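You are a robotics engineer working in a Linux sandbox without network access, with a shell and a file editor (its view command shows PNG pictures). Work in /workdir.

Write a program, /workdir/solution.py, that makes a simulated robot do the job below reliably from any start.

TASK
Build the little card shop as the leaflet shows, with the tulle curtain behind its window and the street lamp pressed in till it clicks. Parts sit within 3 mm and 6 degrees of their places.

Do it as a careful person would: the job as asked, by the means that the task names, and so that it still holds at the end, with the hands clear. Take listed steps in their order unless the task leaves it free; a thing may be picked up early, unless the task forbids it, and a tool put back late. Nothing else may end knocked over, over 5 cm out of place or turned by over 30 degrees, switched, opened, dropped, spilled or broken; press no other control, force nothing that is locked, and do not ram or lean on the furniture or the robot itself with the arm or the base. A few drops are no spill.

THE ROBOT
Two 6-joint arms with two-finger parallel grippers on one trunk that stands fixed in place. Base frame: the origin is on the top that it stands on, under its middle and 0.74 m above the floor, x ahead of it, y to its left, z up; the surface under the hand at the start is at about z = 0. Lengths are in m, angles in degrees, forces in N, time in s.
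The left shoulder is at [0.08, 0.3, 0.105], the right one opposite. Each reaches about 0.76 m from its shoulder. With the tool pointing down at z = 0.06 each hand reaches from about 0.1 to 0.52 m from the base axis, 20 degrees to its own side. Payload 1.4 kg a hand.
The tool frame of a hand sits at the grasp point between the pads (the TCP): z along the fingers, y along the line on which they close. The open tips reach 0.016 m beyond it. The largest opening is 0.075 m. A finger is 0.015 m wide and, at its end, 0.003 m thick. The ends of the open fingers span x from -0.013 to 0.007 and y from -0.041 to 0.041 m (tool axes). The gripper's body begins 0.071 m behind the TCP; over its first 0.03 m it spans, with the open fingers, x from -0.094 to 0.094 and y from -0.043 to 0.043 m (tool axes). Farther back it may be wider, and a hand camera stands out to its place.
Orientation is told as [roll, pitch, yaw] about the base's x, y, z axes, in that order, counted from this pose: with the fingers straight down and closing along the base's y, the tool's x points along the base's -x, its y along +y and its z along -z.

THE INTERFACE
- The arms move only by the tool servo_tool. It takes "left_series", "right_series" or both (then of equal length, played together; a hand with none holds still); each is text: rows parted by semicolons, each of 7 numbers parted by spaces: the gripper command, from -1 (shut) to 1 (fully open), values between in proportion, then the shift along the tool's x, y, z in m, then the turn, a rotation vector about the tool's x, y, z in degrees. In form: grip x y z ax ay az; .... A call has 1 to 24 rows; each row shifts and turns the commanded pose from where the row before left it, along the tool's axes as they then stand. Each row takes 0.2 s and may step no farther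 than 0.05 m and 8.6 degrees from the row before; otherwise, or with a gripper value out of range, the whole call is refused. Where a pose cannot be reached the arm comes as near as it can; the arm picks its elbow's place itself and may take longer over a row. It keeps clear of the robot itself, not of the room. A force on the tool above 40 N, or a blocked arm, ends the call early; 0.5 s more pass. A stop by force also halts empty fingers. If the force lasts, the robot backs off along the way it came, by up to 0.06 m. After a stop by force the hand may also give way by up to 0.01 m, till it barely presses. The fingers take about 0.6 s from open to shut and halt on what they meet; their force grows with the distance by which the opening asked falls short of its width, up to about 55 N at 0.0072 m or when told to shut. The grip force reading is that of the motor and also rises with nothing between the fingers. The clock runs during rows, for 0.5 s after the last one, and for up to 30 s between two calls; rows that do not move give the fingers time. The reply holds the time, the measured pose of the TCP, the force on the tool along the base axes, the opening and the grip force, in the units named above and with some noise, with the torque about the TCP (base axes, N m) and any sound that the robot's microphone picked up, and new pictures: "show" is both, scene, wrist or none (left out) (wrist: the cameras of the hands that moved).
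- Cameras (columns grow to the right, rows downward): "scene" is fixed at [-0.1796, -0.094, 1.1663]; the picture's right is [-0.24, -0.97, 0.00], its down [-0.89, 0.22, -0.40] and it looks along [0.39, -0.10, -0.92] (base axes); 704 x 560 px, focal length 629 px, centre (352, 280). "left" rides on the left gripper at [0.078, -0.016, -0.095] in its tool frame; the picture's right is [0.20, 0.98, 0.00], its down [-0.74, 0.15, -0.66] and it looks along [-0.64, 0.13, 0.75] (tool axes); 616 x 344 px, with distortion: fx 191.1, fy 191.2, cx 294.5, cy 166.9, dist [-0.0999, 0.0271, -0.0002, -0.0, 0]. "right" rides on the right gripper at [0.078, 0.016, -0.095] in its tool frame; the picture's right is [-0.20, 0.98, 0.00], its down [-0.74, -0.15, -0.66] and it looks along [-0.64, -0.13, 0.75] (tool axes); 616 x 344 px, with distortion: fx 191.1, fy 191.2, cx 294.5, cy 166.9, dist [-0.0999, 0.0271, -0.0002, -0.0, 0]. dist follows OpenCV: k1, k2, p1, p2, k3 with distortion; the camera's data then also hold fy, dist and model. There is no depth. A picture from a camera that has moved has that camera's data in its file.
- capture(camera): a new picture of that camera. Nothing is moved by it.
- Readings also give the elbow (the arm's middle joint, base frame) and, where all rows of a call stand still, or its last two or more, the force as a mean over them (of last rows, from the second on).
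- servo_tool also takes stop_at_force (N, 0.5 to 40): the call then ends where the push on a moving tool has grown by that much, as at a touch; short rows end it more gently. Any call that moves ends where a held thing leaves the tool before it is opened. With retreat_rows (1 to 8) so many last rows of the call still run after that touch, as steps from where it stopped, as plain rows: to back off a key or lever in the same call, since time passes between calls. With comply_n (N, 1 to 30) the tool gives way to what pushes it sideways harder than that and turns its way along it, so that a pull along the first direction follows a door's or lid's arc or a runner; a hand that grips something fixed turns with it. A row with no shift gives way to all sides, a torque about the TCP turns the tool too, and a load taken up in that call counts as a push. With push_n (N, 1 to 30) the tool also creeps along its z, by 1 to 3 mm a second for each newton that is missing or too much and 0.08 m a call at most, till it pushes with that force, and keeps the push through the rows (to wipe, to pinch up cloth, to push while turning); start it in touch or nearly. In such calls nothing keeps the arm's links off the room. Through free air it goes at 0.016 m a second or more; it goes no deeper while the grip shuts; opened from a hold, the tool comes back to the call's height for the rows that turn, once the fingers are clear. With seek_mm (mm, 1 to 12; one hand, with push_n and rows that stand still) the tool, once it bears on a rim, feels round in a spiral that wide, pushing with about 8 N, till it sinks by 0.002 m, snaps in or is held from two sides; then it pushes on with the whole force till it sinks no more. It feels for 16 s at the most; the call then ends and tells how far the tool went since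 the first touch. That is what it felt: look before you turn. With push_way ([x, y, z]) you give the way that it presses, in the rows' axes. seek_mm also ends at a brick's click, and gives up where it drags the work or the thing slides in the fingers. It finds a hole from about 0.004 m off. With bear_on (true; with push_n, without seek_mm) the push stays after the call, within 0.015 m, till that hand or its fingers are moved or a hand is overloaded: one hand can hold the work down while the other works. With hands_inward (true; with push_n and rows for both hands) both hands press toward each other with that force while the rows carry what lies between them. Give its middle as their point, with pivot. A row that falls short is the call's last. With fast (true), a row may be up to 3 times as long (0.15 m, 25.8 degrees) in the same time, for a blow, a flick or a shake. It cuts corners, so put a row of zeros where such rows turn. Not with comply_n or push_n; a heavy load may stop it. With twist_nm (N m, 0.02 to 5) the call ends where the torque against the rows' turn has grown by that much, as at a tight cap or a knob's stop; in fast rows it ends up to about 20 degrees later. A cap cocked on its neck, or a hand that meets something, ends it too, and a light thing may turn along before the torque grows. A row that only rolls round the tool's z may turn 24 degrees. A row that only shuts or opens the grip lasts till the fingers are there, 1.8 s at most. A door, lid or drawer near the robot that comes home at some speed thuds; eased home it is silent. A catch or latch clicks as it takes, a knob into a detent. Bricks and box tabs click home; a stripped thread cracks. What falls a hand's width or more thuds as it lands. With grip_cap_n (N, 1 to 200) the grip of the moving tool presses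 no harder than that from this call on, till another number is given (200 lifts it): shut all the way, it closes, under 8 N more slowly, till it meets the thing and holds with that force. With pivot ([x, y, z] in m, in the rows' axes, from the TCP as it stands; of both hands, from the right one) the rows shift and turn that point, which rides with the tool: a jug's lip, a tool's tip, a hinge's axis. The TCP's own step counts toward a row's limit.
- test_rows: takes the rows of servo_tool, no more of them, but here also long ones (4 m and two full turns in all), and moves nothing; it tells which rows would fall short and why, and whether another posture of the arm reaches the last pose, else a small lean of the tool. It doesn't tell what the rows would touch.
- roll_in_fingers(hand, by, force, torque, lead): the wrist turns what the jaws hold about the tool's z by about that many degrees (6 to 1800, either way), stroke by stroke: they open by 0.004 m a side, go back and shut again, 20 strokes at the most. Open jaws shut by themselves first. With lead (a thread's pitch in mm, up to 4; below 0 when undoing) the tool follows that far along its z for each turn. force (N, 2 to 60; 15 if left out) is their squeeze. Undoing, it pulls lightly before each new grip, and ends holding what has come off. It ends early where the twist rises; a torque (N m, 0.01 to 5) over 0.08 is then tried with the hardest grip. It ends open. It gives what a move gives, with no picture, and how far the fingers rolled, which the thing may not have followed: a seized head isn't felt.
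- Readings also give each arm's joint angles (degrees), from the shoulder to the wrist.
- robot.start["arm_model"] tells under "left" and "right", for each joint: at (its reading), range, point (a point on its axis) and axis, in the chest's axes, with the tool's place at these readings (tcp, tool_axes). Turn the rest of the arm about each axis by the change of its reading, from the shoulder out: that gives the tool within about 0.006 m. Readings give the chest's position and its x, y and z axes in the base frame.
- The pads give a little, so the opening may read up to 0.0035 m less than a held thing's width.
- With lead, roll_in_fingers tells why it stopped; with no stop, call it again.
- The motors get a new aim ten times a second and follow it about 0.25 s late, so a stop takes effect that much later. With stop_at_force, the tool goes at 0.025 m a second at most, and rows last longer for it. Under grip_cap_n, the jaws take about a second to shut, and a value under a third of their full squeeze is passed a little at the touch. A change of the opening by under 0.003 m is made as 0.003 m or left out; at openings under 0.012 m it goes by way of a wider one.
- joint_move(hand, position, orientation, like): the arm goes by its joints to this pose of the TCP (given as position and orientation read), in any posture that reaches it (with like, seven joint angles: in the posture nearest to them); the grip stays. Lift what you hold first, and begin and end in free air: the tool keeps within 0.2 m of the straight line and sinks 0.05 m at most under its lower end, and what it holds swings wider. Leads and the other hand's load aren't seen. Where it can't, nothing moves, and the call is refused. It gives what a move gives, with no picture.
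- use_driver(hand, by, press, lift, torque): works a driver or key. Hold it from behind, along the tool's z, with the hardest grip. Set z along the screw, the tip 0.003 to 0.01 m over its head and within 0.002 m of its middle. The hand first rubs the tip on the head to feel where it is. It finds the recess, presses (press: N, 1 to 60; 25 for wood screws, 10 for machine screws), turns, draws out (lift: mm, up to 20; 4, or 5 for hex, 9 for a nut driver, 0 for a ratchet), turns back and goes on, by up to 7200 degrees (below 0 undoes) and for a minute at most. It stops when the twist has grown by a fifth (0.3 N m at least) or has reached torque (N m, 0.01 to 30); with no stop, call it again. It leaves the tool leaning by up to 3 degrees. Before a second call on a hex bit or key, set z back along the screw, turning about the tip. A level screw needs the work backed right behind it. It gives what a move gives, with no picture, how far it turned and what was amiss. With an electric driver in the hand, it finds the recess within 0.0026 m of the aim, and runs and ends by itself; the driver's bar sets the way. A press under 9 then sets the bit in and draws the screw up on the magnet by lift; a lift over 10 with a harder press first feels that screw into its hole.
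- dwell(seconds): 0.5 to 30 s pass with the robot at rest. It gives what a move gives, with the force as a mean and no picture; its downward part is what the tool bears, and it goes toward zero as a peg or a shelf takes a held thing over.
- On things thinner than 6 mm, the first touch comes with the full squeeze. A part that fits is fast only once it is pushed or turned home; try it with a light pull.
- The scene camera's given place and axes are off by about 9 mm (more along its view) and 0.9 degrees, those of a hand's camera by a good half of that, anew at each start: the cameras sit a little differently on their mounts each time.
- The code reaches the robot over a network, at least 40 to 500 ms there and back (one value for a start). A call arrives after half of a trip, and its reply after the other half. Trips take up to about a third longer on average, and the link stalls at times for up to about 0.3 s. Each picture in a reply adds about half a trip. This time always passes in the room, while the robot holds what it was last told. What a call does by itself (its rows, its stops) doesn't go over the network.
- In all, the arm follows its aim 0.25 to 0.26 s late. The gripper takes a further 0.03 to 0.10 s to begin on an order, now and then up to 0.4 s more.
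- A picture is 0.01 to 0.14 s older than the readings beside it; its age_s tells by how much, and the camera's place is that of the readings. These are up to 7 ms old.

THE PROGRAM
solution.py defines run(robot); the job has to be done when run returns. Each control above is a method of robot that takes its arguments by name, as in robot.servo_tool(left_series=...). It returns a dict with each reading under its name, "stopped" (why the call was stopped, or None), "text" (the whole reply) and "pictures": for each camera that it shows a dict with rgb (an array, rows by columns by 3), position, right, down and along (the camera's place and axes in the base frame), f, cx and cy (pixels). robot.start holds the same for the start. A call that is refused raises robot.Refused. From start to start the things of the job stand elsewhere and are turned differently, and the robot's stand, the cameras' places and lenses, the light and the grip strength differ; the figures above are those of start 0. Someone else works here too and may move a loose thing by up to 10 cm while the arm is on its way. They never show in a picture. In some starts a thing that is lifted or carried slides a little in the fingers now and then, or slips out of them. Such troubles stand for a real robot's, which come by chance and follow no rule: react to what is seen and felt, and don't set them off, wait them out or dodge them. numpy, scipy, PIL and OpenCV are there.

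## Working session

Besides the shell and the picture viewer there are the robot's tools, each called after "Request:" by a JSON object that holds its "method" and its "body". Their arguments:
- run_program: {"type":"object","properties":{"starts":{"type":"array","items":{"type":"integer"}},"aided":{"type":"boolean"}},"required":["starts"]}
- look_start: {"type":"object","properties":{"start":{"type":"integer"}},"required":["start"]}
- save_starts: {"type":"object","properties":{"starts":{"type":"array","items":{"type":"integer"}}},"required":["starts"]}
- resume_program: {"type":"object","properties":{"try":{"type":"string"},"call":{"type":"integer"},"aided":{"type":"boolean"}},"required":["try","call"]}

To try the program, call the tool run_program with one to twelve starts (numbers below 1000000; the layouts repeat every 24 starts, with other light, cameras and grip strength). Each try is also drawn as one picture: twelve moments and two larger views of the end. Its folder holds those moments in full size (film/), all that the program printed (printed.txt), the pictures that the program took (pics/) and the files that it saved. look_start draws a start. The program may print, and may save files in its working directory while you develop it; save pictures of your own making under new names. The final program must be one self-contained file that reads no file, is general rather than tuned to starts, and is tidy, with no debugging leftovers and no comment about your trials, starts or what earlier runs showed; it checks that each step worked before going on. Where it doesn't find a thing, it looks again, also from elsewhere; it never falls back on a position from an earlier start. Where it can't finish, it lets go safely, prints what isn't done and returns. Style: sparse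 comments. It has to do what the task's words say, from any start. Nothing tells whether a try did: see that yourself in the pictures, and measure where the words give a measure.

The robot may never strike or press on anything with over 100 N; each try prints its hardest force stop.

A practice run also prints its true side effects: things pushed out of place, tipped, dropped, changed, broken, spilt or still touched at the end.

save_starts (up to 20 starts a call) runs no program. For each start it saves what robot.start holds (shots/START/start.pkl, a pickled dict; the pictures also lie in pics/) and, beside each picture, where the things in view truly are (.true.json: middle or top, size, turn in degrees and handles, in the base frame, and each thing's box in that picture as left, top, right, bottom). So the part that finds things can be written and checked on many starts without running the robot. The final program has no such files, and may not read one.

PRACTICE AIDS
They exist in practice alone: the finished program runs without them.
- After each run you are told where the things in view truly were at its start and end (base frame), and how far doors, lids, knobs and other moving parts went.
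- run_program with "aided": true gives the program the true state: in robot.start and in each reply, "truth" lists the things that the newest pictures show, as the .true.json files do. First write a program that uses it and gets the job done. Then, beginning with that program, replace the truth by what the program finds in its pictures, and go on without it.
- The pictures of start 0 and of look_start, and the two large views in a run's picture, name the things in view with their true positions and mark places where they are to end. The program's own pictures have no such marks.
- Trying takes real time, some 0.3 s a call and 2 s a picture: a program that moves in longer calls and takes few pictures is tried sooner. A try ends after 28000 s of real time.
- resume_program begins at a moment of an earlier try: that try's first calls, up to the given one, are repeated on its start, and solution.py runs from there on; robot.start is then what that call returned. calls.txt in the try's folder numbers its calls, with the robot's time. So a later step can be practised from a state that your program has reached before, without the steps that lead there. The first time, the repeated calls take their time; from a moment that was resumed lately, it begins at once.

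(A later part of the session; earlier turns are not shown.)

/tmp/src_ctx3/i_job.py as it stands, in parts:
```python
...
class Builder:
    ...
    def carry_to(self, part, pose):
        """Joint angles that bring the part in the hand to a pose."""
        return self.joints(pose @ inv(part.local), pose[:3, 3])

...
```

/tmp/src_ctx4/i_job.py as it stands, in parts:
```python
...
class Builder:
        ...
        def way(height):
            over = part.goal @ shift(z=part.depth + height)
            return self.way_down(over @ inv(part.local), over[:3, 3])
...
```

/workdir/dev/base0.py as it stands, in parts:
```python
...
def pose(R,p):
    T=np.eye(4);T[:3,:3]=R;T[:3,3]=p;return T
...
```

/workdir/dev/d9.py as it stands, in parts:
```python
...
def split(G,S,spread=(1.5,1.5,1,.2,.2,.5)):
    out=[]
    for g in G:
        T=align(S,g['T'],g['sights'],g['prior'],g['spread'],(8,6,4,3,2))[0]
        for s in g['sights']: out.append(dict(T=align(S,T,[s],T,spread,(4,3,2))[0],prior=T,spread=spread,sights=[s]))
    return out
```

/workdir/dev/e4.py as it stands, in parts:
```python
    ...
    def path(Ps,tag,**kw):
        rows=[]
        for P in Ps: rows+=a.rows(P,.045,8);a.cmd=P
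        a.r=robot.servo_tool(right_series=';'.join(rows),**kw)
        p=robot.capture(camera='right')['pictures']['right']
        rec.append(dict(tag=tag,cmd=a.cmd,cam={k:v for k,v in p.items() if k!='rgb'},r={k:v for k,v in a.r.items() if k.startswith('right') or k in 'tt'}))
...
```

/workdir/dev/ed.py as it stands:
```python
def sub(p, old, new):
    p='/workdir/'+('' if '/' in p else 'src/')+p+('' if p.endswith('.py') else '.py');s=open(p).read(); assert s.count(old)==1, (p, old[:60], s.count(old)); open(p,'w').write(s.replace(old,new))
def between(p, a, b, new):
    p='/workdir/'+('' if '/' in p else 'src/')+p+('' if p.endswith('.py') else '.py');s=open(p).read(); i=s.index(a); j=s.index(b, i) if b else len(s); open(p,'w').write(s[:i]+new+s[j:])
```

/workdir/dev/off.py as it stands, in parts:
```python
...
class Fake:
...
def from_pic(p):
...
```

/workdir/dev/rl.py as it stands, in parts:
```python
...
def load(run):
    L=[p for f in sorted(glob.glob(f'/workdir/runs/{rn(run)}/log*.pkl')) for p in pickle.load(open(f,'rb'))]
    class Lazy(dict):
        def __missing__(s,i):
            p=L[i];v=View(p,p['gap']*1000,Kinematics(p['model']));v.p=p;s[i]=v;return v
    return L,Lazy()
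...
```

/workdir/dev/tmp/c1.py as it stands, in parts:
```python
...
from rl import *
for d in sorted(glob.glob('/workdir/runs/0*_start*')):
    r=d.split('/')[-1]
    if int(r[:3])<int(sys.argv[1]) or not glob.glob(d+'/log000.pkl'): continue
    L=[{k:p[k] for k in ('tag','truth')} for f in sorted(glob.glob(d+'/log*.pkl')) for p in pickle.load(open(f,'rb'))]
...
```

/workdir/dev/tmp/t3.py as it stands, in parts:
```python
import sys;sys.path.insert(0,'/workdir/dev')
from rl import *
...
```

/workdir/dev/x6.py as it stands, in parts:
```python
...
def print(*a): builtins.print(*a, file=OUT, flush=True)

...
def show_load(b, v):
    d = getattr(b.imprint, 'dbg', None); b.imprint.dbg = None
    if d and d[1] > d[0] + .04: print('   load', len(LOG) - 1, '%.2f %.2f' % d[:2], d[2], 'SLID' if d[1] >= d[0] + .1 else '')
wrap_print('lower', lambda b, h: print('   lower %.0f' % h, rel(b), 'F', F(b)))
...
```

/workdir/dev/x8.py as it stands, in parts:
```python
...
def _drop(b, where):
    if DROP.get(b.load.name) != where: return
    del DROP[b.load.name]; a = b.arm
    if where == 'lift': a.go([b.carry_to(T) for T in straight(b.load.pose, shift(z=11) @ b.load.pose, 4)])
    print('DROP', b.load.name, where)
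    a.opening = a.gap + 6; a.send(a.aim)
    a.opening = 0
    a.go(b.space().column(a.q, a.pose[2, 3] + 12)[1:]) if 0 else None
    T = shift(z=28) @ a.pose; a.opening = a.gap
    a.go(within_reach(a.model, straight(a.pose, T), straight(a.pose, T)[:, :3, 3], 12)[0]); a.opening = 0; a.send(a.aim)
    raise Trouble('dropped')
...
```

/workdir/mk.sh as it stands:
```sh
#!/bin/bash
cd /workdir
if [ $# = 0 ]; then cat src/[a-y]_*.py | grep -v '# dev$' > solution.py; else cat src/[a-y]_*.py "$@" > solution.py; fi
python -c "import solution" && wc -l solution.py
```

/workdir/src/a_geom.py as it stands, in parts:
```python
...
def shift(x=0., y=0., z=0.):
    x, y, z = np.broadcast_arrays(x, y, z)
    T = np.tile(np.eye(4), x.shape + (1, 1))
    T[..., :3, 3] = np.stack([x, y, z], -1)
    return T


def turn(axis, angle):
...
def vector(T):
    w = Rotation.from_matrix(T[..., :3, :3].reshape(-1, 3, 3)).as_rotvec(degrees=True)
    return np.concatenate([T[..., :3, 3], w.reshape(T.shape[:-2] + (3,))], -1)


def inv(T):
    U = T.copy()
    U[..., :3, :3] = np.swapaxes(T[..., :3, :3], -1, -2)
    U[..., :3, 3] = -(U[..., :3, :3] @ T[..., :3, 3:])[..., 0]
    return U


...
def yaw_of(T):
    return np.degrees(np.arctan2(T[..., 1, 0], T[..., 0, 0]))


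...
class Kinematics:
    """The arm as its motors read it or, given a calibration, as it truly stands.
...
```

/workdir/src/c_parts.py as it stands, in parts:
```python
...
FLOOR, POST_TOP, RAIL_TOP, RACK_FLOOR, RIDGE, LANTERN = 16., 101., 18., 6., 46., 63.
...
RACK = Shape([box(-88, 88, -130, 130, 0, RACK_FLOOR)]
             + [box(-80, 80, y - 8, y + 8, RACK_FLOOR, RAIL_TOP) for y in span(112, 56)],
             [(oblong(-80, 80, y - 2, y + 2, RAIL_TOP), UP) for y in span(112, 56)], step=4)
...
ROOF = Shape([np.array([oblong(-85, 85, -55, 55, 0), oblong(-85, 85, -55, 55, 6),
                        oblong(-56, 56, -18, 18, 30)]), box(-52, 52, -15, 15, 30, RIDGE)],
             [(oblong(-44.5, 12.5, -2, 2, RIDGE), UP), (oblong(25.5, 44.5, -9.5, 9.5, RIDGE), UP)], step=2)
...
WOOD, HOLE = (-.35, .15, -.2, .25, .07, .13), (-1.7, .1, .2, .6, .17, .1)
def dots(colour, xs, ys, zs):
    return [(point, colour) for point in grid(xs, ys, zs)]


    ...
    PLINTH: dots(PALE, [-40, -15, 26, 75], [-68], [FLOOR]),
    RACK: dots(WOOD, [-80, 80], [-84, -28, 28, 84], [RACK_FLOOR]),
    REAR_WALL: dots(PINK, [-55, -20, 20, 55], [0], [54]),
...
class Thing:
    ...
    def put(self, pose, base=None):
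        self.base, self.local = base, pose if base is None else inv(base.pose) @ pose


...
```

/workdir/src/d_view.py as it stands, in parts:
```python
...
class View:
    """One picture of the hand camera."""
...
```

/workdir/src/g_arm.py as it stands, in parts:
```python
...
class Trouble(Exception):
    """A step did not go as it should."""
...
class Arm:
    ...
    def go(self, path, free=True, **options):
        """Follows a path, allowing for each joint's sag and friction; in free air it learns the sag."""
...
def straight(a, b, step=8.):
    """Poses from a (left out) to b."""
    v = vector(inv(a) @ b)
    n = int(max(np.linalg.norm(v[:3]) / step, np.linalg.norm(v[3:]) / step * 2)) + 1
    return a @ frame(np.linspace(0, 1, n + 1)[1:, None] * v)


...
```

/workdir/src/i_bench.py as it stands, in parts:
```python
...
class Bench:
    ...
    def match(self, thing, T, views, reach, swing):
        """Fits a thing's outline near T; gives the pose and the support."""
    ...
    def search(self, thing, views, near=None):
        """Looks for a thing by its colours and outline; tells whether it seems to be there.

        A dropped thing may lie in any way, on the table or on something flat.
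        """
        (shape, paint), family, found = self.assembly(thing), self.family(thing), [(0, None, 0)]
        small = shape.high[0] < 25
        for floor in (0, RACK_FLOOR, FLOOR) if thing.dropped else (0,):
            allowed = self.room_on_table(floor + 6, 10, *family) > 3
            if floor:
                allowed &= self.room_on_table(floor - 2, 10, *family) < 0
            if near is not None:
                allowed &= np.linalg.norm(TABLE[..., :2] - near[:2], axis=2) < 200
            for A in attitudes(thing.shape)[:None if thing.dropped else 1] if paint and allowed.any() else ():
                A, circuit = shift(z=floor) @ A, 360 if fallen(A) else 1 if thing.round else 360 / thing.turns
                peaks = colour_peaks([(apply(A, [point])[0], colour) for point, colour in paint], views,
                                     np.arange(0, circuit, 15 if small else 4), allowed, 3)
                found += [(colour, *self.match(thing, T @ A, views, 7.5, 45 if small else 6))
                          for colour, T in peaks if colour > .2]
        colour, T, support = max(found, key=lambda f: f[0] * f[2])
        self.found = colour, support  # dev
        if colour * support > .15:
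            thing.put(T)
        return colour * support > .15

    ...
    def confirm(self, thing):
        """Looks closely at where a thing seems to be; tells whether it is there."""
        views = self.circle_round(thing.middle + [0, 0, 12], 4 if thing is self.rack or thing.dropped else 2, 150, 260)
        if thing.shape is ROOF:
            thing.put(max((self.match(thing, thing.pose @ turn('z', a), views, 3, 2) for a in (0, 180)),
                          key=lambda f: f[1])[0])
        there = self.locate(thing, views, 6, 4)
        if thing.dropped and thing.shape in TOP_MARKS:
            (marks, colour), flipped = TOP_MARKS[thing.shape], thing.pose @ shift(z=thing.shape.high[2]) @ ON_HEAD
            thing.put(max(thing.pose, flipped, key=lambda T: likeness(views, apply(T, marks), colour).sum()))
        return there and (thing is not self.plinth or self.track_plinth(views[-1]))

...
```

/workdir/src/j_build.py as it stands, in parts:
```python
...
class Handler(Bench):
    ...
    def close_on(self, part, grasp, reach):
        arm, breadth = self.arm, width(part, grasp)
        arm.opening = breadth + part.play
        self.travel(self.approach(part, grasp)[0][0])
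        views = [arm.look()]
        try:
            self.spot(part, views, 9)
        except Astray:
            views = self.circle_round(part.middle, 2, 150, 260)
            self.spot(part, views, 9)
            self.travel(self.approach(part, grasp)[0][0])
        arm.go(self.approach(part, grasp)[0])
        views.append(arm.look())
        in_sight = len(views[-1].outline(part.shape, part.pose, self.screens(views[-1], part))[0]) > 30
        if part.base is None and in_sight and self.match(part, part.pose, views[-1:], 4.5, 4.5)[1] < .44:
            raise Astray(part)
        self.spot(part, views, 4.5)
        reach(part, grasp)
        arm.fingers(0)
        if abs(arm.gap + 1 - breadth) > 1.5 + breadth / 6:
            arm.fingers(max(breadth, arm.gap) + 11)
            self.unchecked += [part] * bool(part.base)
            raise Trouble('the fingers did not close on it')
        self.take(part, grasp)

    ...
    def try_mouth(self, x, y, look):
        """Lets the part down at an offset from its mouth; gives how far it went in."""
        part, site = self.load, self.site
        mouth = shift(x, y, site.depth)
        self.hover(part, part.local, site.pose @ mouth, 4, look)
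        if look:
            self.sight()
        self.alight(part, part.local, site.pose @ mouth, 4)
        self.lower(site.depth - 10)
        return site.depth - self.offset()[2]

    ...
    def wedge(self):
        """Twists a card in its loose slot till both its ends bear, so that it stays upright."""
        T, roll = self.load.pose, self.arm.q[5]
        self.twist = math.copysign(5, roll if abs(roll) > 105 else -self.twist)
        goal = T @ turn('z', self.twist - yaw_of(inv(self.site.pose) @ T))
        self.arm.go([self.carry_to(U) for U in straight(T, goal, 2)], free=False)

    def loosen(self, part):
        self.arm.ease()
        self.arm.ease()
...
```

```bash
cd /workdir/dev; cat > /tmp/e2.py <<'E'
import sys;sys.path.insert(0,'/workdir/dev')
from ed import *
sub('j_build','''        self.arm.go([self.carry_to(U) for U in straight(T, goal, 2)], free=False)
''','''        self.arm.go([self.carry_to(U) for U in straight(T, goal, 2)], free=False)
        if abs(yaw_of(inv(self.site.pose) @ self.load.pose)) > 4.3:
            raise Trouble('it is not in its slot with both ends')
''')
sub('j_build','''        if abs(arm.gap + 1 - breadth) > 1.5 + breadth / 6:''','''        if arm.gap < .8 or abs(arm.gap + 1 - breadth) > 1.5 + breadth / 6:''')
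sub('j_build','''        mouth = shift(x, y, site.depth)
''','''        mouth = shift(x, y, site.depth)
        if site.host is self.rack:
            # Its slots are long: only offsets across them count, and one corner can lead the way.
            mouth = shift(0, y + x / 2, site.depth) @ turn('y', 1.5)
''')
sub('c_parts','''    RACK: dots(WOOD, [-80, 80], [-84, -28, 28, 84], [RACK_FLOOR]),''','''    RACK: dots(WOOD, [-84, 84], [-126, -84, -28, 28, 84, 126], [RACK_FLOOR]),''')
sub('i_bench','''        if thing.shape is ROOF:
            thing.put(max(''','''        if thing.shape in (ROOF, RACK):
            thing.put(max(''')
sub('i_bench','''allowed, 3)
''','''allowed, 3)
                if near is not None and thing is self.rack:
                    peaks.append((peaks[0][0], thing.pose))
''')
E
python /tmp/e2.py; cat > tmp/k1.py <<'E'
"""rack search on the surveys of logged runs"""
import sys;sys.path.insert(0,'/workdir/dev')
from off import *
np.set_printoptions(precision=1,suppress=True,linewidth=200)
for d in sorted(glob.glob('/workdir/runs/0*_start*')):
    r=d.split('/')[-1]
    if int(r[:3]) not in (43,48,49,50,52,54,56) or not glob.glob(d+'/log000.pkl'): continue
    L=pickle.load(open(d+'/log000.pkl','rb'));k=[i for i,p in enumerate(L) if p['tag']!='survey']
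    if not k: continue
    p=L[k[0]];m=Kinematics(p['model']);n=[i for i,q in enumerate(L) if 'rack' in q['things']][0]
    V=[View(q,q['gap']*1000,m) for q in L[:n+4]]
    b=Builder(Fake());b.arm.model=m;b.plinth.put(p['things']['plinth'][0]);ref=p['things']['rack'][0]
    b.search(b.rack,V[:n]);f=b.found;o=vector(inv(ref)@b.rack.pose)[[0,1,5]]
    print(r,'%.2f %.2f'%f,o,['%.2f'%b.match(b.rack,b.rack.pose@turn('z',a),V[n:],3,2)[1] for a in (0,180)])
L,V=load('56_66');b=from_pic(L[288]);ref=b.rack.pose
for near in (None,ref[:3,3]):
    b.rack.put(ref);b.search(b.rack,[V[i] for i in range(288,292)],near);print(b.found,vector(inv(ref)@b.rack.pose),['%.2f'%b.match(b.rack,b.rack.pose@turn('z',a),[V[i] for i in range(292,296)],3,2)[1] for a in (0,180)])
E
python tmp/k1.py
```

```text
043_start30 0.49 0.57 [-0.8 -0.3  0.2] ['0.54', '0.43']
043_start31 0.50 0.57 [-0.4 -0.4  0.2] ['0.55', '0.43']
043_start32 0.49 0.60 [ 0.4 -0.1 -0.2] ['0.49', '0.41']
043_start33 0.49 0.59 [ 0.3 -0.4  0.1] ['0.46', '0.36']
043_start35 0.39 0.58 [0.1 0.1 0.2] ['0.56', '0.44']
043_start36 0.44 0.56 [ 0.3  0.4 -0.5] ['0.45', '0.38']
043_start37 0.44 0.60 [-1.2  0.1 -0.1] ['0.56', '0.44']
043_start38 0.60 0.54 [-0.7 -0.   0.3] ['0.48', '0.37']
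043_start39 0.51 0.58 [-0.4 -0.4  0.2] ['0.51', '0.43']
043_start40 0.45 0.54 [-0.2 -0.5 -0.2] ['0.46', '0.38']
043_start41 0.46 0.62 [-0.6 -0.1  0.1] ['0.50', '0.41']
048_start36 0.49 0.53 [1.2 0.4 0.1] ['0.46', '0.38']
048_start40 0.46 0.56 [ 0.5 -0.4 -0.1] ['0.47', '0.38']
048_start42 0.60 0.54 [-0.3  1.  -0. ] ['0.48', '0.39']
048_start43 0.50 0.60 [-0.3 -0.1 -0.3] ['0.47', '0.37']
048_start44 0.56 0.61 [-0.3 -0.1  0.1] ['0.48', '0.36']
048_start45 0.44 0.59 [-0.4  0.8 -0.1] ['0.54', '0.41']
049_start46 0.46 0.52 [-0.3  0.4 -0. ] ['0.52', '0.39']
049_start47 0.54 0.55 [-0.2  0.3  0. ] ['0.54', '0.45']
049_start59 0.53 0.48 [-0.3 -0.8  0.3] ['0.46', '0.42']
050_start46 0.39 0.47 [-0.2 -0.1  0.3] ['0.47', '0.37']
050_start48 0.57 0.56 [ 0.7 -0.1 -0.1] ['0.48', '0.35']
050_start49 0.52 0.56 [0.4 0.  0.1] ['0.52', '0.44']
050_start50 0.60 0.52 [ 0.8 -0.7 -0. ] ['0.46', '0.37']
050_start51 0.47 0.56 [-0.   0.8  0. ] ['0.60', '0.46']
050_start59 0.46 0.51 [-0.1 -0.1  0.1] ['0.53', '0.44']
052_start52 0.49 0.56 [-0.4 -1.5 -0. ] ['0.40', '0.33']
052_start53 0.55 0.52 [ 0.6 -0.4 -0.3] ['0.51', '0.43']
052_start54 0.58 0.52 [ 0.2  0.3 -0.2] ['0.44', '0.34']
054_start57 0.52 0.54 [0.3 0.2 0.2] ['0.50', '0.40']
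054_start58 0.58 0.53 [ 0.  -0.4  0.1] ['0.46', '0.35']
054_start60 0.51 0.57 [-1.   0.5 -0.1] ['0.54', '0.42']
054_start61 0.42 0.54 [-0.5  0.8 -0.2] ['0.54', '0.43']
054_start62 0.48 0.59 [-0.6 -1.1  0.2] ['0.53', '0.43']
054_start63 0.55 0.48 [ 1.8 -0.2 -0.1] ['0.49', '0.38']
054_start64 0.50 0.51 [ 0.5  0.5 -0.1] ['0.41', '0.35']
054_start65 0.50 0.52 [ 1.6 -0.6 -0.1] ['0.46', '0.37']
056_start66 0.54 0.53 [-1.  -0.2  0.1] ['0.51', '0.42']
056_start67 0.50 0.59 [-0.5  0.2  0.2] ['0.57', '0.43']
(np.float32(0.3583403), np.float64(0.6399056077862364)) [  -0.7   -1.2   -0.7   -0.4    0.  -179.8] ['0.72', '0.75']
(np.float32(0.38790712), np.float64(0.6517019895941182)) [-0.7 -1.2 -0.7  0.   0.2  0.2] ['0.75', '0.72']
```

```bash
cd /workdir; sed -i 's/T = shift(z=28) @ a.pose/T = shift(z=max(28, b.load.shape.high[2] - b.grasp[2, 3] + 24)) @ a.pose/' dev/x8.py; ./mk.sh dev/hook.py dev/x6.py
```

```text
2243 solution.py
```

Request:
{"method": "run_program", "body": {"starts": [68,69,70,71,72,73,74,75], "aided": true}}

```text
start 68: the program ran to its end; ended at 802 s after 462 calls; force stops 0; side effects: none; picture: runs/057_start68/film.png
truly, at the start (base frame, m): shop plinth middle [0.258, -0.311, 0.051], turned 70.0 degrees; striped rear wall middle [0.435, -0.075, 0.048], turned -90.0 degrees; short side wall middle [0.267, -0.115, 0.048], turned -90.0 degrees; short side wall middle [0.323, -0.035, 0.048], turned -90.0 degrees; shop front wall middle [0.379, -0.075, 0.048], turned -90.0 degrees; tulle curtain middle [0.211, -0.115, 0.045], turned -90.0 degrees; arched gate middle [0.21, -0.025, 0.04], turned -90.0 degrees; little dress form middle [0.205, -0.467, 0.035], turned 144.0 degrees; little shop counter middle [0.143, -0.487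, 0.017], turned -103.0 degrees; little rose pot middle [0.428, -0.275, 0.016], turned 162.0 degrees; little rose pot middle [0.265, -0.654, 0.016], turned -98.0 degrees; lattice roof middle [0.386, -0.553, 0.023], turned -101.0 degrees; roof sign middle [0.266, -0.03, 0.024], turned -90.0 degrees; brick chimney middle [0.11, -0.573, 0.017], turned 64.0 degrees; little street lamp middle [0.245, -0.536, 0.038], turned 80.0 degrees; blue house page middle [0.37, 0.345, 0.005], turned -92.0 degrees
truly, at the end (base frame, m): shop plinth middle [0.258, -0.311, 0.051], turned 70.0 degrees; striped rear wall middle [0.435, -0.075, 0.048], turned -90.0 degrees; short side wall middle [0.267, -0.115, 0.048], turned -90.0 degrees; short side wall middle [0.323, -0.035, 0.048], turned -90.0 degrees; shop front wall middle [0.379, -0.075, 0.048], turned -90.0 degrees; tulle curtain middle [0.211, -0.115, 0.045], turned -90.0 degrees; arched gate middle [0.21, -0.025, 0.04], turned -90.0 degrees; little dress form middle [0.256, -0.234, 0.028], turned 171.0 degrees; little shop counter middle [0.214, -0.332, 0.025], turned 70.0 degrees; little rose pot middle [0.428, -0.275, 0.016], turned 162.0 degrees; little rose pot middle [0.265, -0.654, 0.016], turned -98.0 degrees; lattice roof middle [0.386, -0.553, 0.023], turned -101.0 degrees; roof sign middle [0.266, -0.03, 0.024], turned -90.0 degrees; brick chimney middle [0.11, -0.573, 0.017], turned 64.0 degrees; little street lamp middle [0.245, -0.536, 0.038], turned 80.0 degrees; blue house page middle [0.37, 0.345, 0.005], turned -92.0 degrees

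start 69: the program ran to its end; ended at 1481 s after 898 calls; force stops 0; side effects: none; picture: runs/057_start69/film.png
truly, at the start (base frame, m): shop plinth middle [0.324, -0.297, 0.051], turned -29.0 degrees; striped rear wall middle [0.435, -0.075, 0.048], turned -90.0 degrees; short side wall middle [0.267, -0.115, 0.048], turned -90.0 degrees; short side wall middle [0.323, -0.035, 0.048], turned -90.0 degrees; shop front wall middle [0.379, -0.075, 0.048], turned -90.0 degrees; tulle curtain middle [0.211, -0.115, 0.045], turned -90.0 degrees; arched gate middle [0.21, -0.025, 0.04], turned -90.0 degrees; little dress form middle [0.13, -0.427, 0.035], turned 17.0 degrees; little shop counter middle [0.19, -0.549, 0.017], turned 100.0 degrees; little rose pot middle [0.138, -0.532, 0.016], turned -159.0 degrees; little rose pot middle [0.188, -0.624, 0.016], turned 58.0 degrees; lattice roof middle [0.391, -0.582, 0.023], turned -106.0 degrees; roof sign middle [0.266, -0.03, 0.024], turned -90.0 degrees; brick chimney middle [0.243, -0.496, 0.017], turned 43.0 degrees; little street lamp middle [0.181, -0.496, 0.038], turned 113.0 degrees; blue house page middle [0.37, 0.345, 0.005], turned -92.0 degrees
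truly, at the end (base frame, m): shop plinth middle [0.324, -0.297, 0.051], turned -30.0 degrees; striped rear wall middle [0.355, -0.243, 0.058], turned 150.0 degrees; short side wall middle [0.271, -0.244, 0.058], turned -120.0 degrees; shop front wall middle [0.313, -0.316, 0.058], turned -30.0 degrees; tulle curtain middle [0.342, -0.316, 0.047], turned 150.0 degrees; arched gate middle [0.271, -0.312, 0.042], turned 152.0 degrees; little dress form middle [0.353, -0.297, 0.043], turned -117.0 degrees; little rose pot middle [0.3, -0.35, 0.024], turned 172.0 degrees; little rose pot middle [0.335, -0.37, 0.024], turned -76.0 degrees; lattice roof middle [0.334, -0.28, 0.118], turned -31.0 degrees; roof sign middle [0.321, -0.272, 0.149], turned 148.0 degrees; brick chimney middle [0.364, -0.297, 0.148], turned 60.0 degrees; little street lamp middle [0.225, -0.31, 0.046], turned 7.0 degrees; blue house page middle [0.37, 0.345, 0.005], turned -92.0 degrees; brass thumb nut middle [0.27, 0.18, 0.006], turned 90.0 degrees; shop-front cover middle [0.218, 0.3, 0.006], turned -88.0 degrees

start 70: the program ran to its end; ended at 1583 s after 1112 calls; force stops 1, the hardest at 40 N; side effects: none; picture: runs/057_start70/film.png
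truly, at the start (base frame, m): shop plinth middle [0.349, -0.503, 0.051], turned -67.0 degrees; striped rear wall middle [0.443, -0.27, 0.048], turned -91.0 degrees; short side wall middle [0.274, -0.308, 0.048], turned -91.0 degrees; short side wall middle [0.331, -0.229, 0.048], turned -91.0 degrees; shop front wall middle [0.387, -0.269, 0.048], turned -91.0 degrees; tulle curtain middle [0.218, -0.307, 0.045], turned -91.0 degrees; arched gate middle [0.218, -0.217, 0.04], turned -91.0 degrees; little dress form middle [0.173, -0.736, 0.035], turned 47.0 degrees; little shop counter middle [0.014, -0.796, 0.017], turned 36.0 degrees; little rose pot middle [0.107, -0.539, 0.016], turned 146.0 degrees; little rose pot middle [0.316, -0.863, 0.016], turned -178.0 degrees; lattice roof middle [0.361, -0.741, 0.023], turned -92.0 degrees; roof sign middle [0.274, -0.223, 0.024], turned -91.0 degrees; brick chimney middle [0.244, -0.685, 0.017], turned 101.0 degrees; little street lamp middle [0.146, -0.829, 0.038], turned 77.0 degrees; slotted panel stand middle [0.329, -0.269, 0.009], turned -91.0 degrees
truly, at the end (base frame, m): shop plinth middle [0.35, -0.502, 0.051], turned -67.0 degrees; short side wall middle [0.397, -0.561, 0.058], turned 23.0 degrees; shop front wall middle [0.329, -0.511, 0.058], turned -67.0 degrees; tulle curtain middle [0.353, -0.529, 0.047], turned 113.0 degrees; arched gate middle [0.298, -0.483, 0.042], turned 115.0 degrees; little dress form middle [0.372, -0.52, 0.043], turned 96.0 degrees; little rose pot middle [0.299, -0.531, 0.024], turned 20.0 degrees; little rose pot middle [0.315, -0.568, 0.024], turned 103.0 degrees; lattice roof middle [0.368, -0.494, 0.118], turned -68.0 degrees; roof sign middle [0.362, -0.479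, 0.149], turned 111.0 degrees; brick chimney middle [0.381, -0.527, 0.148], turned 112.0 degrees; little street lamp middle [0.263, -0.453, 0.046], turned 129.0 degrees; pink house page middle [0.37, 0.415, 0.005], turned -88.0 degrees; scrapbook leaflet middle [0.579, 0.28, 0.133], turned -90.0 degrees; blue house page middle [0.37, 0.145, 0.005], turned -92.0 degrees; back cover middle [0.23, 0.28, 0.035], turned -90.0 degrees

start 71: the program ran to its end; ended at 1137 s after 805 calls; force stops 0; side effects: none; picture: runs/057_start71/film.png
truly, at the start (base frame, m): shop plinth middle [0.155, -0.528, 0.051], turned -172.0 degrees; striped rear wall middle [0.388, -0.267, 0.048], turned -87.0 degrees; short side wall middle [0.222, -0.314, 0.048], turned -87.0 degrees; short side wall middle [0.274, -0.232, 0.048], turned -87.0 degrees; shop front wall middle [0.332, -0.269, 0.048], turned -87.0 degrees; tulle curtain middle [0.166, -0.317, 0.045], turned -87.0 degrees; arched gate middle [0.16, -0.227, 0.04], turned -87.0 degrees; little dress form middle [0.053, -0.827, 0.035], turned 86.0 degrees; little shop counter middle [0.199, -0.827, 0.017], turned 60.0 degrees; little rose pot middle [0.363, -0.438, 0.016], turned 54.0 degrees; little rose pot middle [0.087, -0.754, 0.016], turned -105.0 degrees; lattice roof middle [0.38, -0.658, 0.023], turned -65.0 degrees; roof sign middle [0.216, -0.23, 0.024], turned -87.0 degrees; brick chimney middle [0.213, -0.75, 0.017], turned -115.0 degrees; little street lamp middle [0.26, -0.851, 0.038], turned 119.0 degrees; pink house page middle [0.37, 0.415, 0.005], turned -88.0 degrees
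truly, at the end (base frame, m): shop plinth middle [0.215, -0.51, 0.051], turned -173.0 degrees; short side wall middle [0.146, -0.538, 0.058], turned -83.0 degrees; shop front wall middle [0.212, -0.489, 0.058], turned -173.0 degrees; tulle curtain middle [0.189, -0.505, 0.047], turned 6.0 degrees; arched gate middle [0.249, -0.467, 0.042], turned -172.0 degrees; little rose pot middle [0.163, -0.457, 0.024], turned 61.0 degrees; little rose pot middle [0.202, -0.453, 0.024], turned -38.0 degrees; lattice roof middle [0.218, -0.53, 0.118], turned -172.0 degrees; roof sign middle [0.234, -0.529, 0.149], turned -172.0 degrees; brick chimney middle [0.183, -0.535, 0.148], turned -82.0 degrees; little street lamp middle [0.287, -0.441, 0.046], turned -21.0 degrees; pink house page middle [0.37, 0.415, 0.005], turned -88.0 degrees; scrapbook leaflet middle [0.579, 0.28, 0.133], turned -90.0 degrees; blue house page middle [0.37, 0.145, 0.005], turned -92.0 degrees; back cover middle [0.23, 0.28, 0.035], turned -90.0 degrees; tulle curtain leaf middle [0.218, 0.46, 0.007], turned -92.0 degrees

start 72: the program ran to its end; ended at 1013 s after 672 calls; force stops 0; side effects: none; picture: runs/057_start72/film.png
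truly, at the start (base frame, m): shop plinth middle [0.283, -0.46, 0.051], turned 77.0 degrees; striped rear wall middle [0.426, -0.176, 0.048], turned -84.0 degrees; short side wall middle [0.263, -0.232, 0.048], turned -84.0 degrees; short side wall middle [0.31, -0.147, 0.048], turned -84.0 degrees; shop front wall middle [0.37, -0.181, 0.048], turned -84.0 degrees; tulle curtain middle [0.207, -0.238, 0.045], turned -84.0 degrees; arched gate middle [0.197, -0.149, 0.04], turned -84.0 degrees; little dress form middle [0.214, -0.752, 0.035], turned -139.0 degrees; little shop counter middle [0.105, -0.516, 0.017], turned 70.0 degrees; little rose pot middle [0.427, -0.527, 0.016], turned -77.0 degrees; little rose pot middle [0.248, -0.633, 0.016], turned -7.0 degrees; lattice roof middle [0.383, -0.73, 0.023], turned 74.0 degrees; roof sign middle [0.253, -0.148, 0.024], turned -84.0 degrees; brick chimney middle [0.087, -0.613, 0.017], turned 20.0 degrees; little street lamp middle [0.149, -0.628, 0.038], turned 76.0 degrees; blue house page middle [0.37, 0.245, 0.005], turned -92.0 degrees
truly, at the end (base frame, m): shop plinth middle [0.283, -0.459, 0.051], turned 76.0 degrees; striped rear wall middle [0.223, -0.444, 0.058], turned 76.0 degrees; short side wall middle [0.281, -0.384, 0.058], turned 166.0 degrees; short side wall middle [0.245, -0.524, 0.058], turned 166.0 degrees; shop front wall middle [0.304, -0.464, 0.058], turned 76.0 degrees; tulle curtain middle [0.297, -0.435, 0.047], turned -105.0 degrees; arched gate middle [0.311, -0.506, 0.042], turned -105.0 degrees; little rose pot middle [0.341, -0.468, 0.024], turned -151.0 degrees; little rose pot middle [0.35, -0.429, 0.024], turned -51.0 degrees; lattice roof middle [0.263, -0.454,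 0.118], turned 77.0 degrees; roof sign middle [0.26, -0.47, 0.149], turned 78.0 degrees; brick chimney middle [0.271, -0.421, 0.148], turned 76.0 degrees; little street lamp middle [0.321, -0.551, 0.046], turned 29.0 degrees; blue house page middle [0.37, 0.245, 0.005], turned -92.0 degrees; scrapbook leaflet middle [0.579, 0.38, 0.133], turned -90.0 degrees; back cover middle [0.23, 0.38, 0.035], turned -90.0 degrees

start 73: the program ran to its end; ended at 1192 s after 788 calls; force stops 0; side effects: none; picture: runs/057_start73/film.png
truly, at the start (base frame, m): shop plinth middle [0.328, -0.378, 0.051], turned -7.0 degrees; striped rear wall middle [0.435, -0.175, 0.048], turned -90.0 degrees; short side wall middle [0.267, -0.215, 0.048], turned -90.0 degrees; short side wall middle [0.323, -0.135, 0.048], turned -90.0 degrees; shop front wall middle [0.379, -0.175, 0.048], turned -90.0 degrees; tulle curtain middle [0.211, -0.215, 0.045], turned -90.0 degrees; arched gate middle [0.21, -0.125, 0.04], turned -90.0 degrees; little dress form middle [0.085, -0.629, 0.035], turned -158.0 degrees; little shop counter middle [0.104, -0.511, 0.017], turned 31.0 degrees; little rose pot middle [0.164, -0.466, 0.016], turned -161.0 degrees; little rose pot middle [0.152, -0.688, 0.016], turned 151.0 degrees; lattice roof middle [0.307, -0.584, 0.023], turned -94.0 degrees; roof sign middle [0.266, -0.13, 0.024], turned -90.0 degrees; brick chimney middle [0.372, -0.759, 0.017], turned -132.0 degrees; little street lamp middle [0.235, -0.758, 0.038], turned 58.0 degrees; blue house page middle [0.37, 0.245, 0.005], turned -92.0 degrees
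truly, at the end (base frame, m): shop plinth middle [0.328, -0.378, 0.051], turned -7.0 degrees; short side wall middle [0.26, -0.348, 0.058], turned 83.0 degrees; arched gate middle [0.285, -0.412, 0.042], turned 174.0 degrees; little rose pot middle [0.366, -0.442, 0.024], turned 117.0 degrees; little rose pot middle [0.327, -0.436, 0.024], turned 71.0 degrees; lattice roof middle [0.332, -0.358, 0.118], turned -7.0 degrees; roof sign middle [0.241, -0.042, 0.002], turned 120.0 degrees; brick chimney middle [0.367, -0.362, 0.148], turned -97.0 degrees; little street lamp middle [0.241, -0.427, 0.046], turned -65.0 degrees; blue house page middle [0.37, 0.245, 0.005], turned -92.0 degrees; scrapbook leaflet middle [0.579, 0.38, 0.133], turned -90.0 degrees; slotted panel stand middle [0.321, -0.175, 0.009], turned -90.0 degrees; back cover middle [0.23, 0.38, 0.035], turned -90.0 degrees; shop-front cover middle [0.218, 0.2, 0.006], turned -88.0 degrees; wooden spacer bead middle [0.213, -0.057, 0.005], turned 108.0 degrees; wooden spacer bead middle [0.168, -0.054, 0.005], turned 90.0 degrees

start 74: the program ran to its end; ended at 1070 s after 702 calls; force stops 0; side effects: none; picture: runs/057_start74/film.png
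truly, at the start (base frame, m): shop plinth middle [0.256, -0.348, 0.051], turned -97.0 degrees; striped rear wall middle [0.438, -0.128, 0.048], turned -90.0 degrees; short side wall middle [0.27, -0.168, 0.048], turned -90.0 degrees; short side wall middle [0.326, -0.088, 0.048], turned -90.0 degrees; shop front wall middle [0.382, -0.128, 0.048], turned -90.0 degrees; tulle curtain middle [0.214, -0.168, 0.045], turned -90.0 degrees; little dress form middle [0.13, -0.27, 0.035], turned 1.0 degrees; little shop counter middle [0.402, -0.458, 0.017], turned 118.0 degrees; little rose pot middle [0.44, -0.37, 0.016], turned 174.0 degrees; little rose pot middle [0.073, -0.577, 0.016], turned 152.0 degrees; lattice roof middle [0.381, -0.652, 0.023], turned -106.0 degrees; roof sign middle [0.268, -0.083, 0.024], turned -90.0 degrees; brick chimney middle [0.233, -0.552, 0.017], turned 106.0 degrees; little street lamp middle [0.277, -0.646, 0.038], turned 87.0 degrees; blue house page middle [0.37, 0.295, 0.005], turned -92.0 degrees; card shop leaflet middle [0.581, -0.356, 0.133], turned -87.0 degrees
truly, at the end (base frame, m): shop plinth middle [0.256, -0.348, 0.051], turned -98.0 degrees; short side wall middle [0.266, -0.422, 0.058], turned 172.0 degrees; shop front wall middle [0.234, -0.344, 0.058], turned -98.0 degrees; arched gate middle [0.223, -0.304, 0.042], turned 83.0 degrees; little rose pot middle [0.198, -0.345, 0.024], turned 134.0 degrees; little rose pot middle [0.192, -0.385, 0.024], turned -7.0 degrees; lattice roof middle [0.276, -0.35, 0.118], turned -99.0 degrees; roof sign middle [0.278, -0.335, 0.149], turned 80.0 degrees; brick chimney middle [0.27, -0.384, 0.148], turned 81.0 degrees; little street lamp middle [0.208, -0.26, 0.046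], turned -12.0 degrees; blue house page middle [0.37, 0.295, 0.005], turned -92.0 degrees; shop-front cover middle [0.218, 0.25, 0.006], turned -88.0 degrees; scrapbook leaflet middle [0.579, 0.43, 0.133], turned -90.0 degrees; back cover middle [0.23, 0.43, 0.035], turned -90.0 degrees; pink house page middle [0.37, 0.565, 0.005], turned -88.0 degrees; tulle curtain leaf middle [0.218, 0.61, 0.007], turned -92.0 degrees

start 75: the program ran to its end; ended at 1221 s after 725 calls; force stops 0; side effects: none; picture: runs/057_start75/film.png
truly, at the start (base frame, m): shop plinth middle [0.2, -0.493, 0.051], turned 176.0 degrees; striped rear wall middle [0.435, -0.275, 0.048], turned -90.0 degrees; short side wall middle [0.323, -0.235, 0.048], turned -90.0 degrees; shop front wall middle [0.379, -0.275, 0.048], turned -90.0 degrees; arched gate middle [0.21, -0.225, 0.04], turned -90.0 degrees; little dress form middle [0.224, -0.716, 0.035], turned 14.0 degrees; little shop counter middle [0.321, -0.671, 0.017], turned -24.0 degrees; little rose pot middle [0.424, -0.438, 0.016], turned -68.0 degrees; little rose pot middle [0.432, -0.492, 0.016], turned -14.0 degrees; lattice roof middle [0.401, -0.835, 0.023], turned 90.0 degrees; roof sign middle [0.266, -0.23, 0.024], turned -90.0 degrees; brick chimney middle [0.096, -0.761, 0.017], turned 21.0 degrees; little street lamp middle [0.302, -0.727, 0.038], turned 119.0 degrees; slotted panel stand middle [0.322, -0.275, 0.009], turned -90.0 degrees; pink house page middle [0.37, 0.415, 0.005], turned -88.0 degrees; scrapbook leaflet middle [0.579, 0.28, 0.133], turned -90.0 degrees
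truly, at the end (base frame, m): shop plinth middle [0.2, -0.493, 0.051], turned 175.0 degrees; short side wall middle [0.126, -0.506, 0.058], turned -95.0 degrees; shop front wall middle [0.202, -0.471, 0.058], turned 175.0 degrees; tulle curtain middle [0.174, -0.483, 0.047], turned -4.0 degrees; arched gate middle [0.241, -0.457, 0.042], turned 174.0 degrees; little rose pot middle [0.159, -0.431, 0.024], turned -74.0 degrees; little rose pot middle [0.198, -0.434, 0.024], turned 176.0 degrees; lattice roof middle [0.199, -0.513, 0.118], turned 176.0 degrees; roof sign middle [0.215, -0.514, 0.149], turned -3.0 degrees; brick chimney middle [0.163, -0.51, 0.148], turned -4.0 degrees; little street lamp middle [0.285, -0.44, 0.046], turned 102.0 degrees; pink house page middle [0.37, 0.415, 0.005], turned -88.0 degrees; scrapbook leaflet middle [0.579, 0.28, 0.133], turned -90.0 degrees; blue house page middle [0.37, 0.145, 0.005], turned -92.0 degrees; back cover middle [0.23, 0.28, 0.035], turned -90.0 degrees; slotted panel stand middle [0.321, -0.275, 0.009], turned -90.0 degrees
```

```bash
cd /workdir && python dev/sum.py 57 | head -300
```

```text
start68 dress form x16 | slid dress form[ 1.5 2.5 -1. ] | T:dress form: it would not go in. | T:dress form: the dress form is not where it was. | T:dress form: stopped in row 8 (right hand): the held thing left the tool; the commanded p | BAD dress form [46, 14, 0] t95 | T:dress form: no grasp will do. | Stopping: the dress form could not be set in. | Not done: dress form, curtain, rear wall, left wall, right wall, gate, front wall, left po | t 798.7 MB 389 cpu 60
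start69 right wall x5 | T:right wall: stopped in row 13 (right hand): the force on the tool changed by as much as  | right wall x6 | front wall x4 | T:left pot: the left pot is not where it was. | The shop is built. | t 1479.7 MB 378 cpu 57
start70 counter x5 | T:dress form: stopped in row 1 (right hand): the force on the tool passed its limit at 40  | !'stops so far: 1, the  | rear wall x4 | !'stops so far: 1, the  | slid rear wall[ 0.25 5.75 -2.5 ] | !'stops so far: 1, the  | T:right pot: the right pot is not where it was. | !'stops so far: 1, the  | right pot x16 | !'stops so far: 1, the  | slid right pot[ 2.25 -0.25 9. ] | !'stops so far: 1, the  | T:right pot: it would not go in. | !'stops so far: 1, the  | lamp x4 | !'stops so far: 1, the  | The shop is built. | t 1582.2 MB 390 cpu 56
start71 lamp x5 | The shop is built. | t 1136.1 MB 419 cpu 57
start72 The shop is built. | t 1012.6 MB 380 cpu 46
start73 T:sign: stopped in row 12 (right hand): the held thing left the tool; the commanded pose i | T:sign: the fingers did not close on it. | Stopping: the sign could not be set in. | Not done: sign. | t 1192.2 MB 389 cpu 57
start74 !the arm would meet the | The shop is built. | t 1069.1 MB 376 cpu 52
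start75 BAD curtain [1, -7, 0] t11 | The curtain redo | The shop is built. | t 1219.8 MB 391 cpu 50
```

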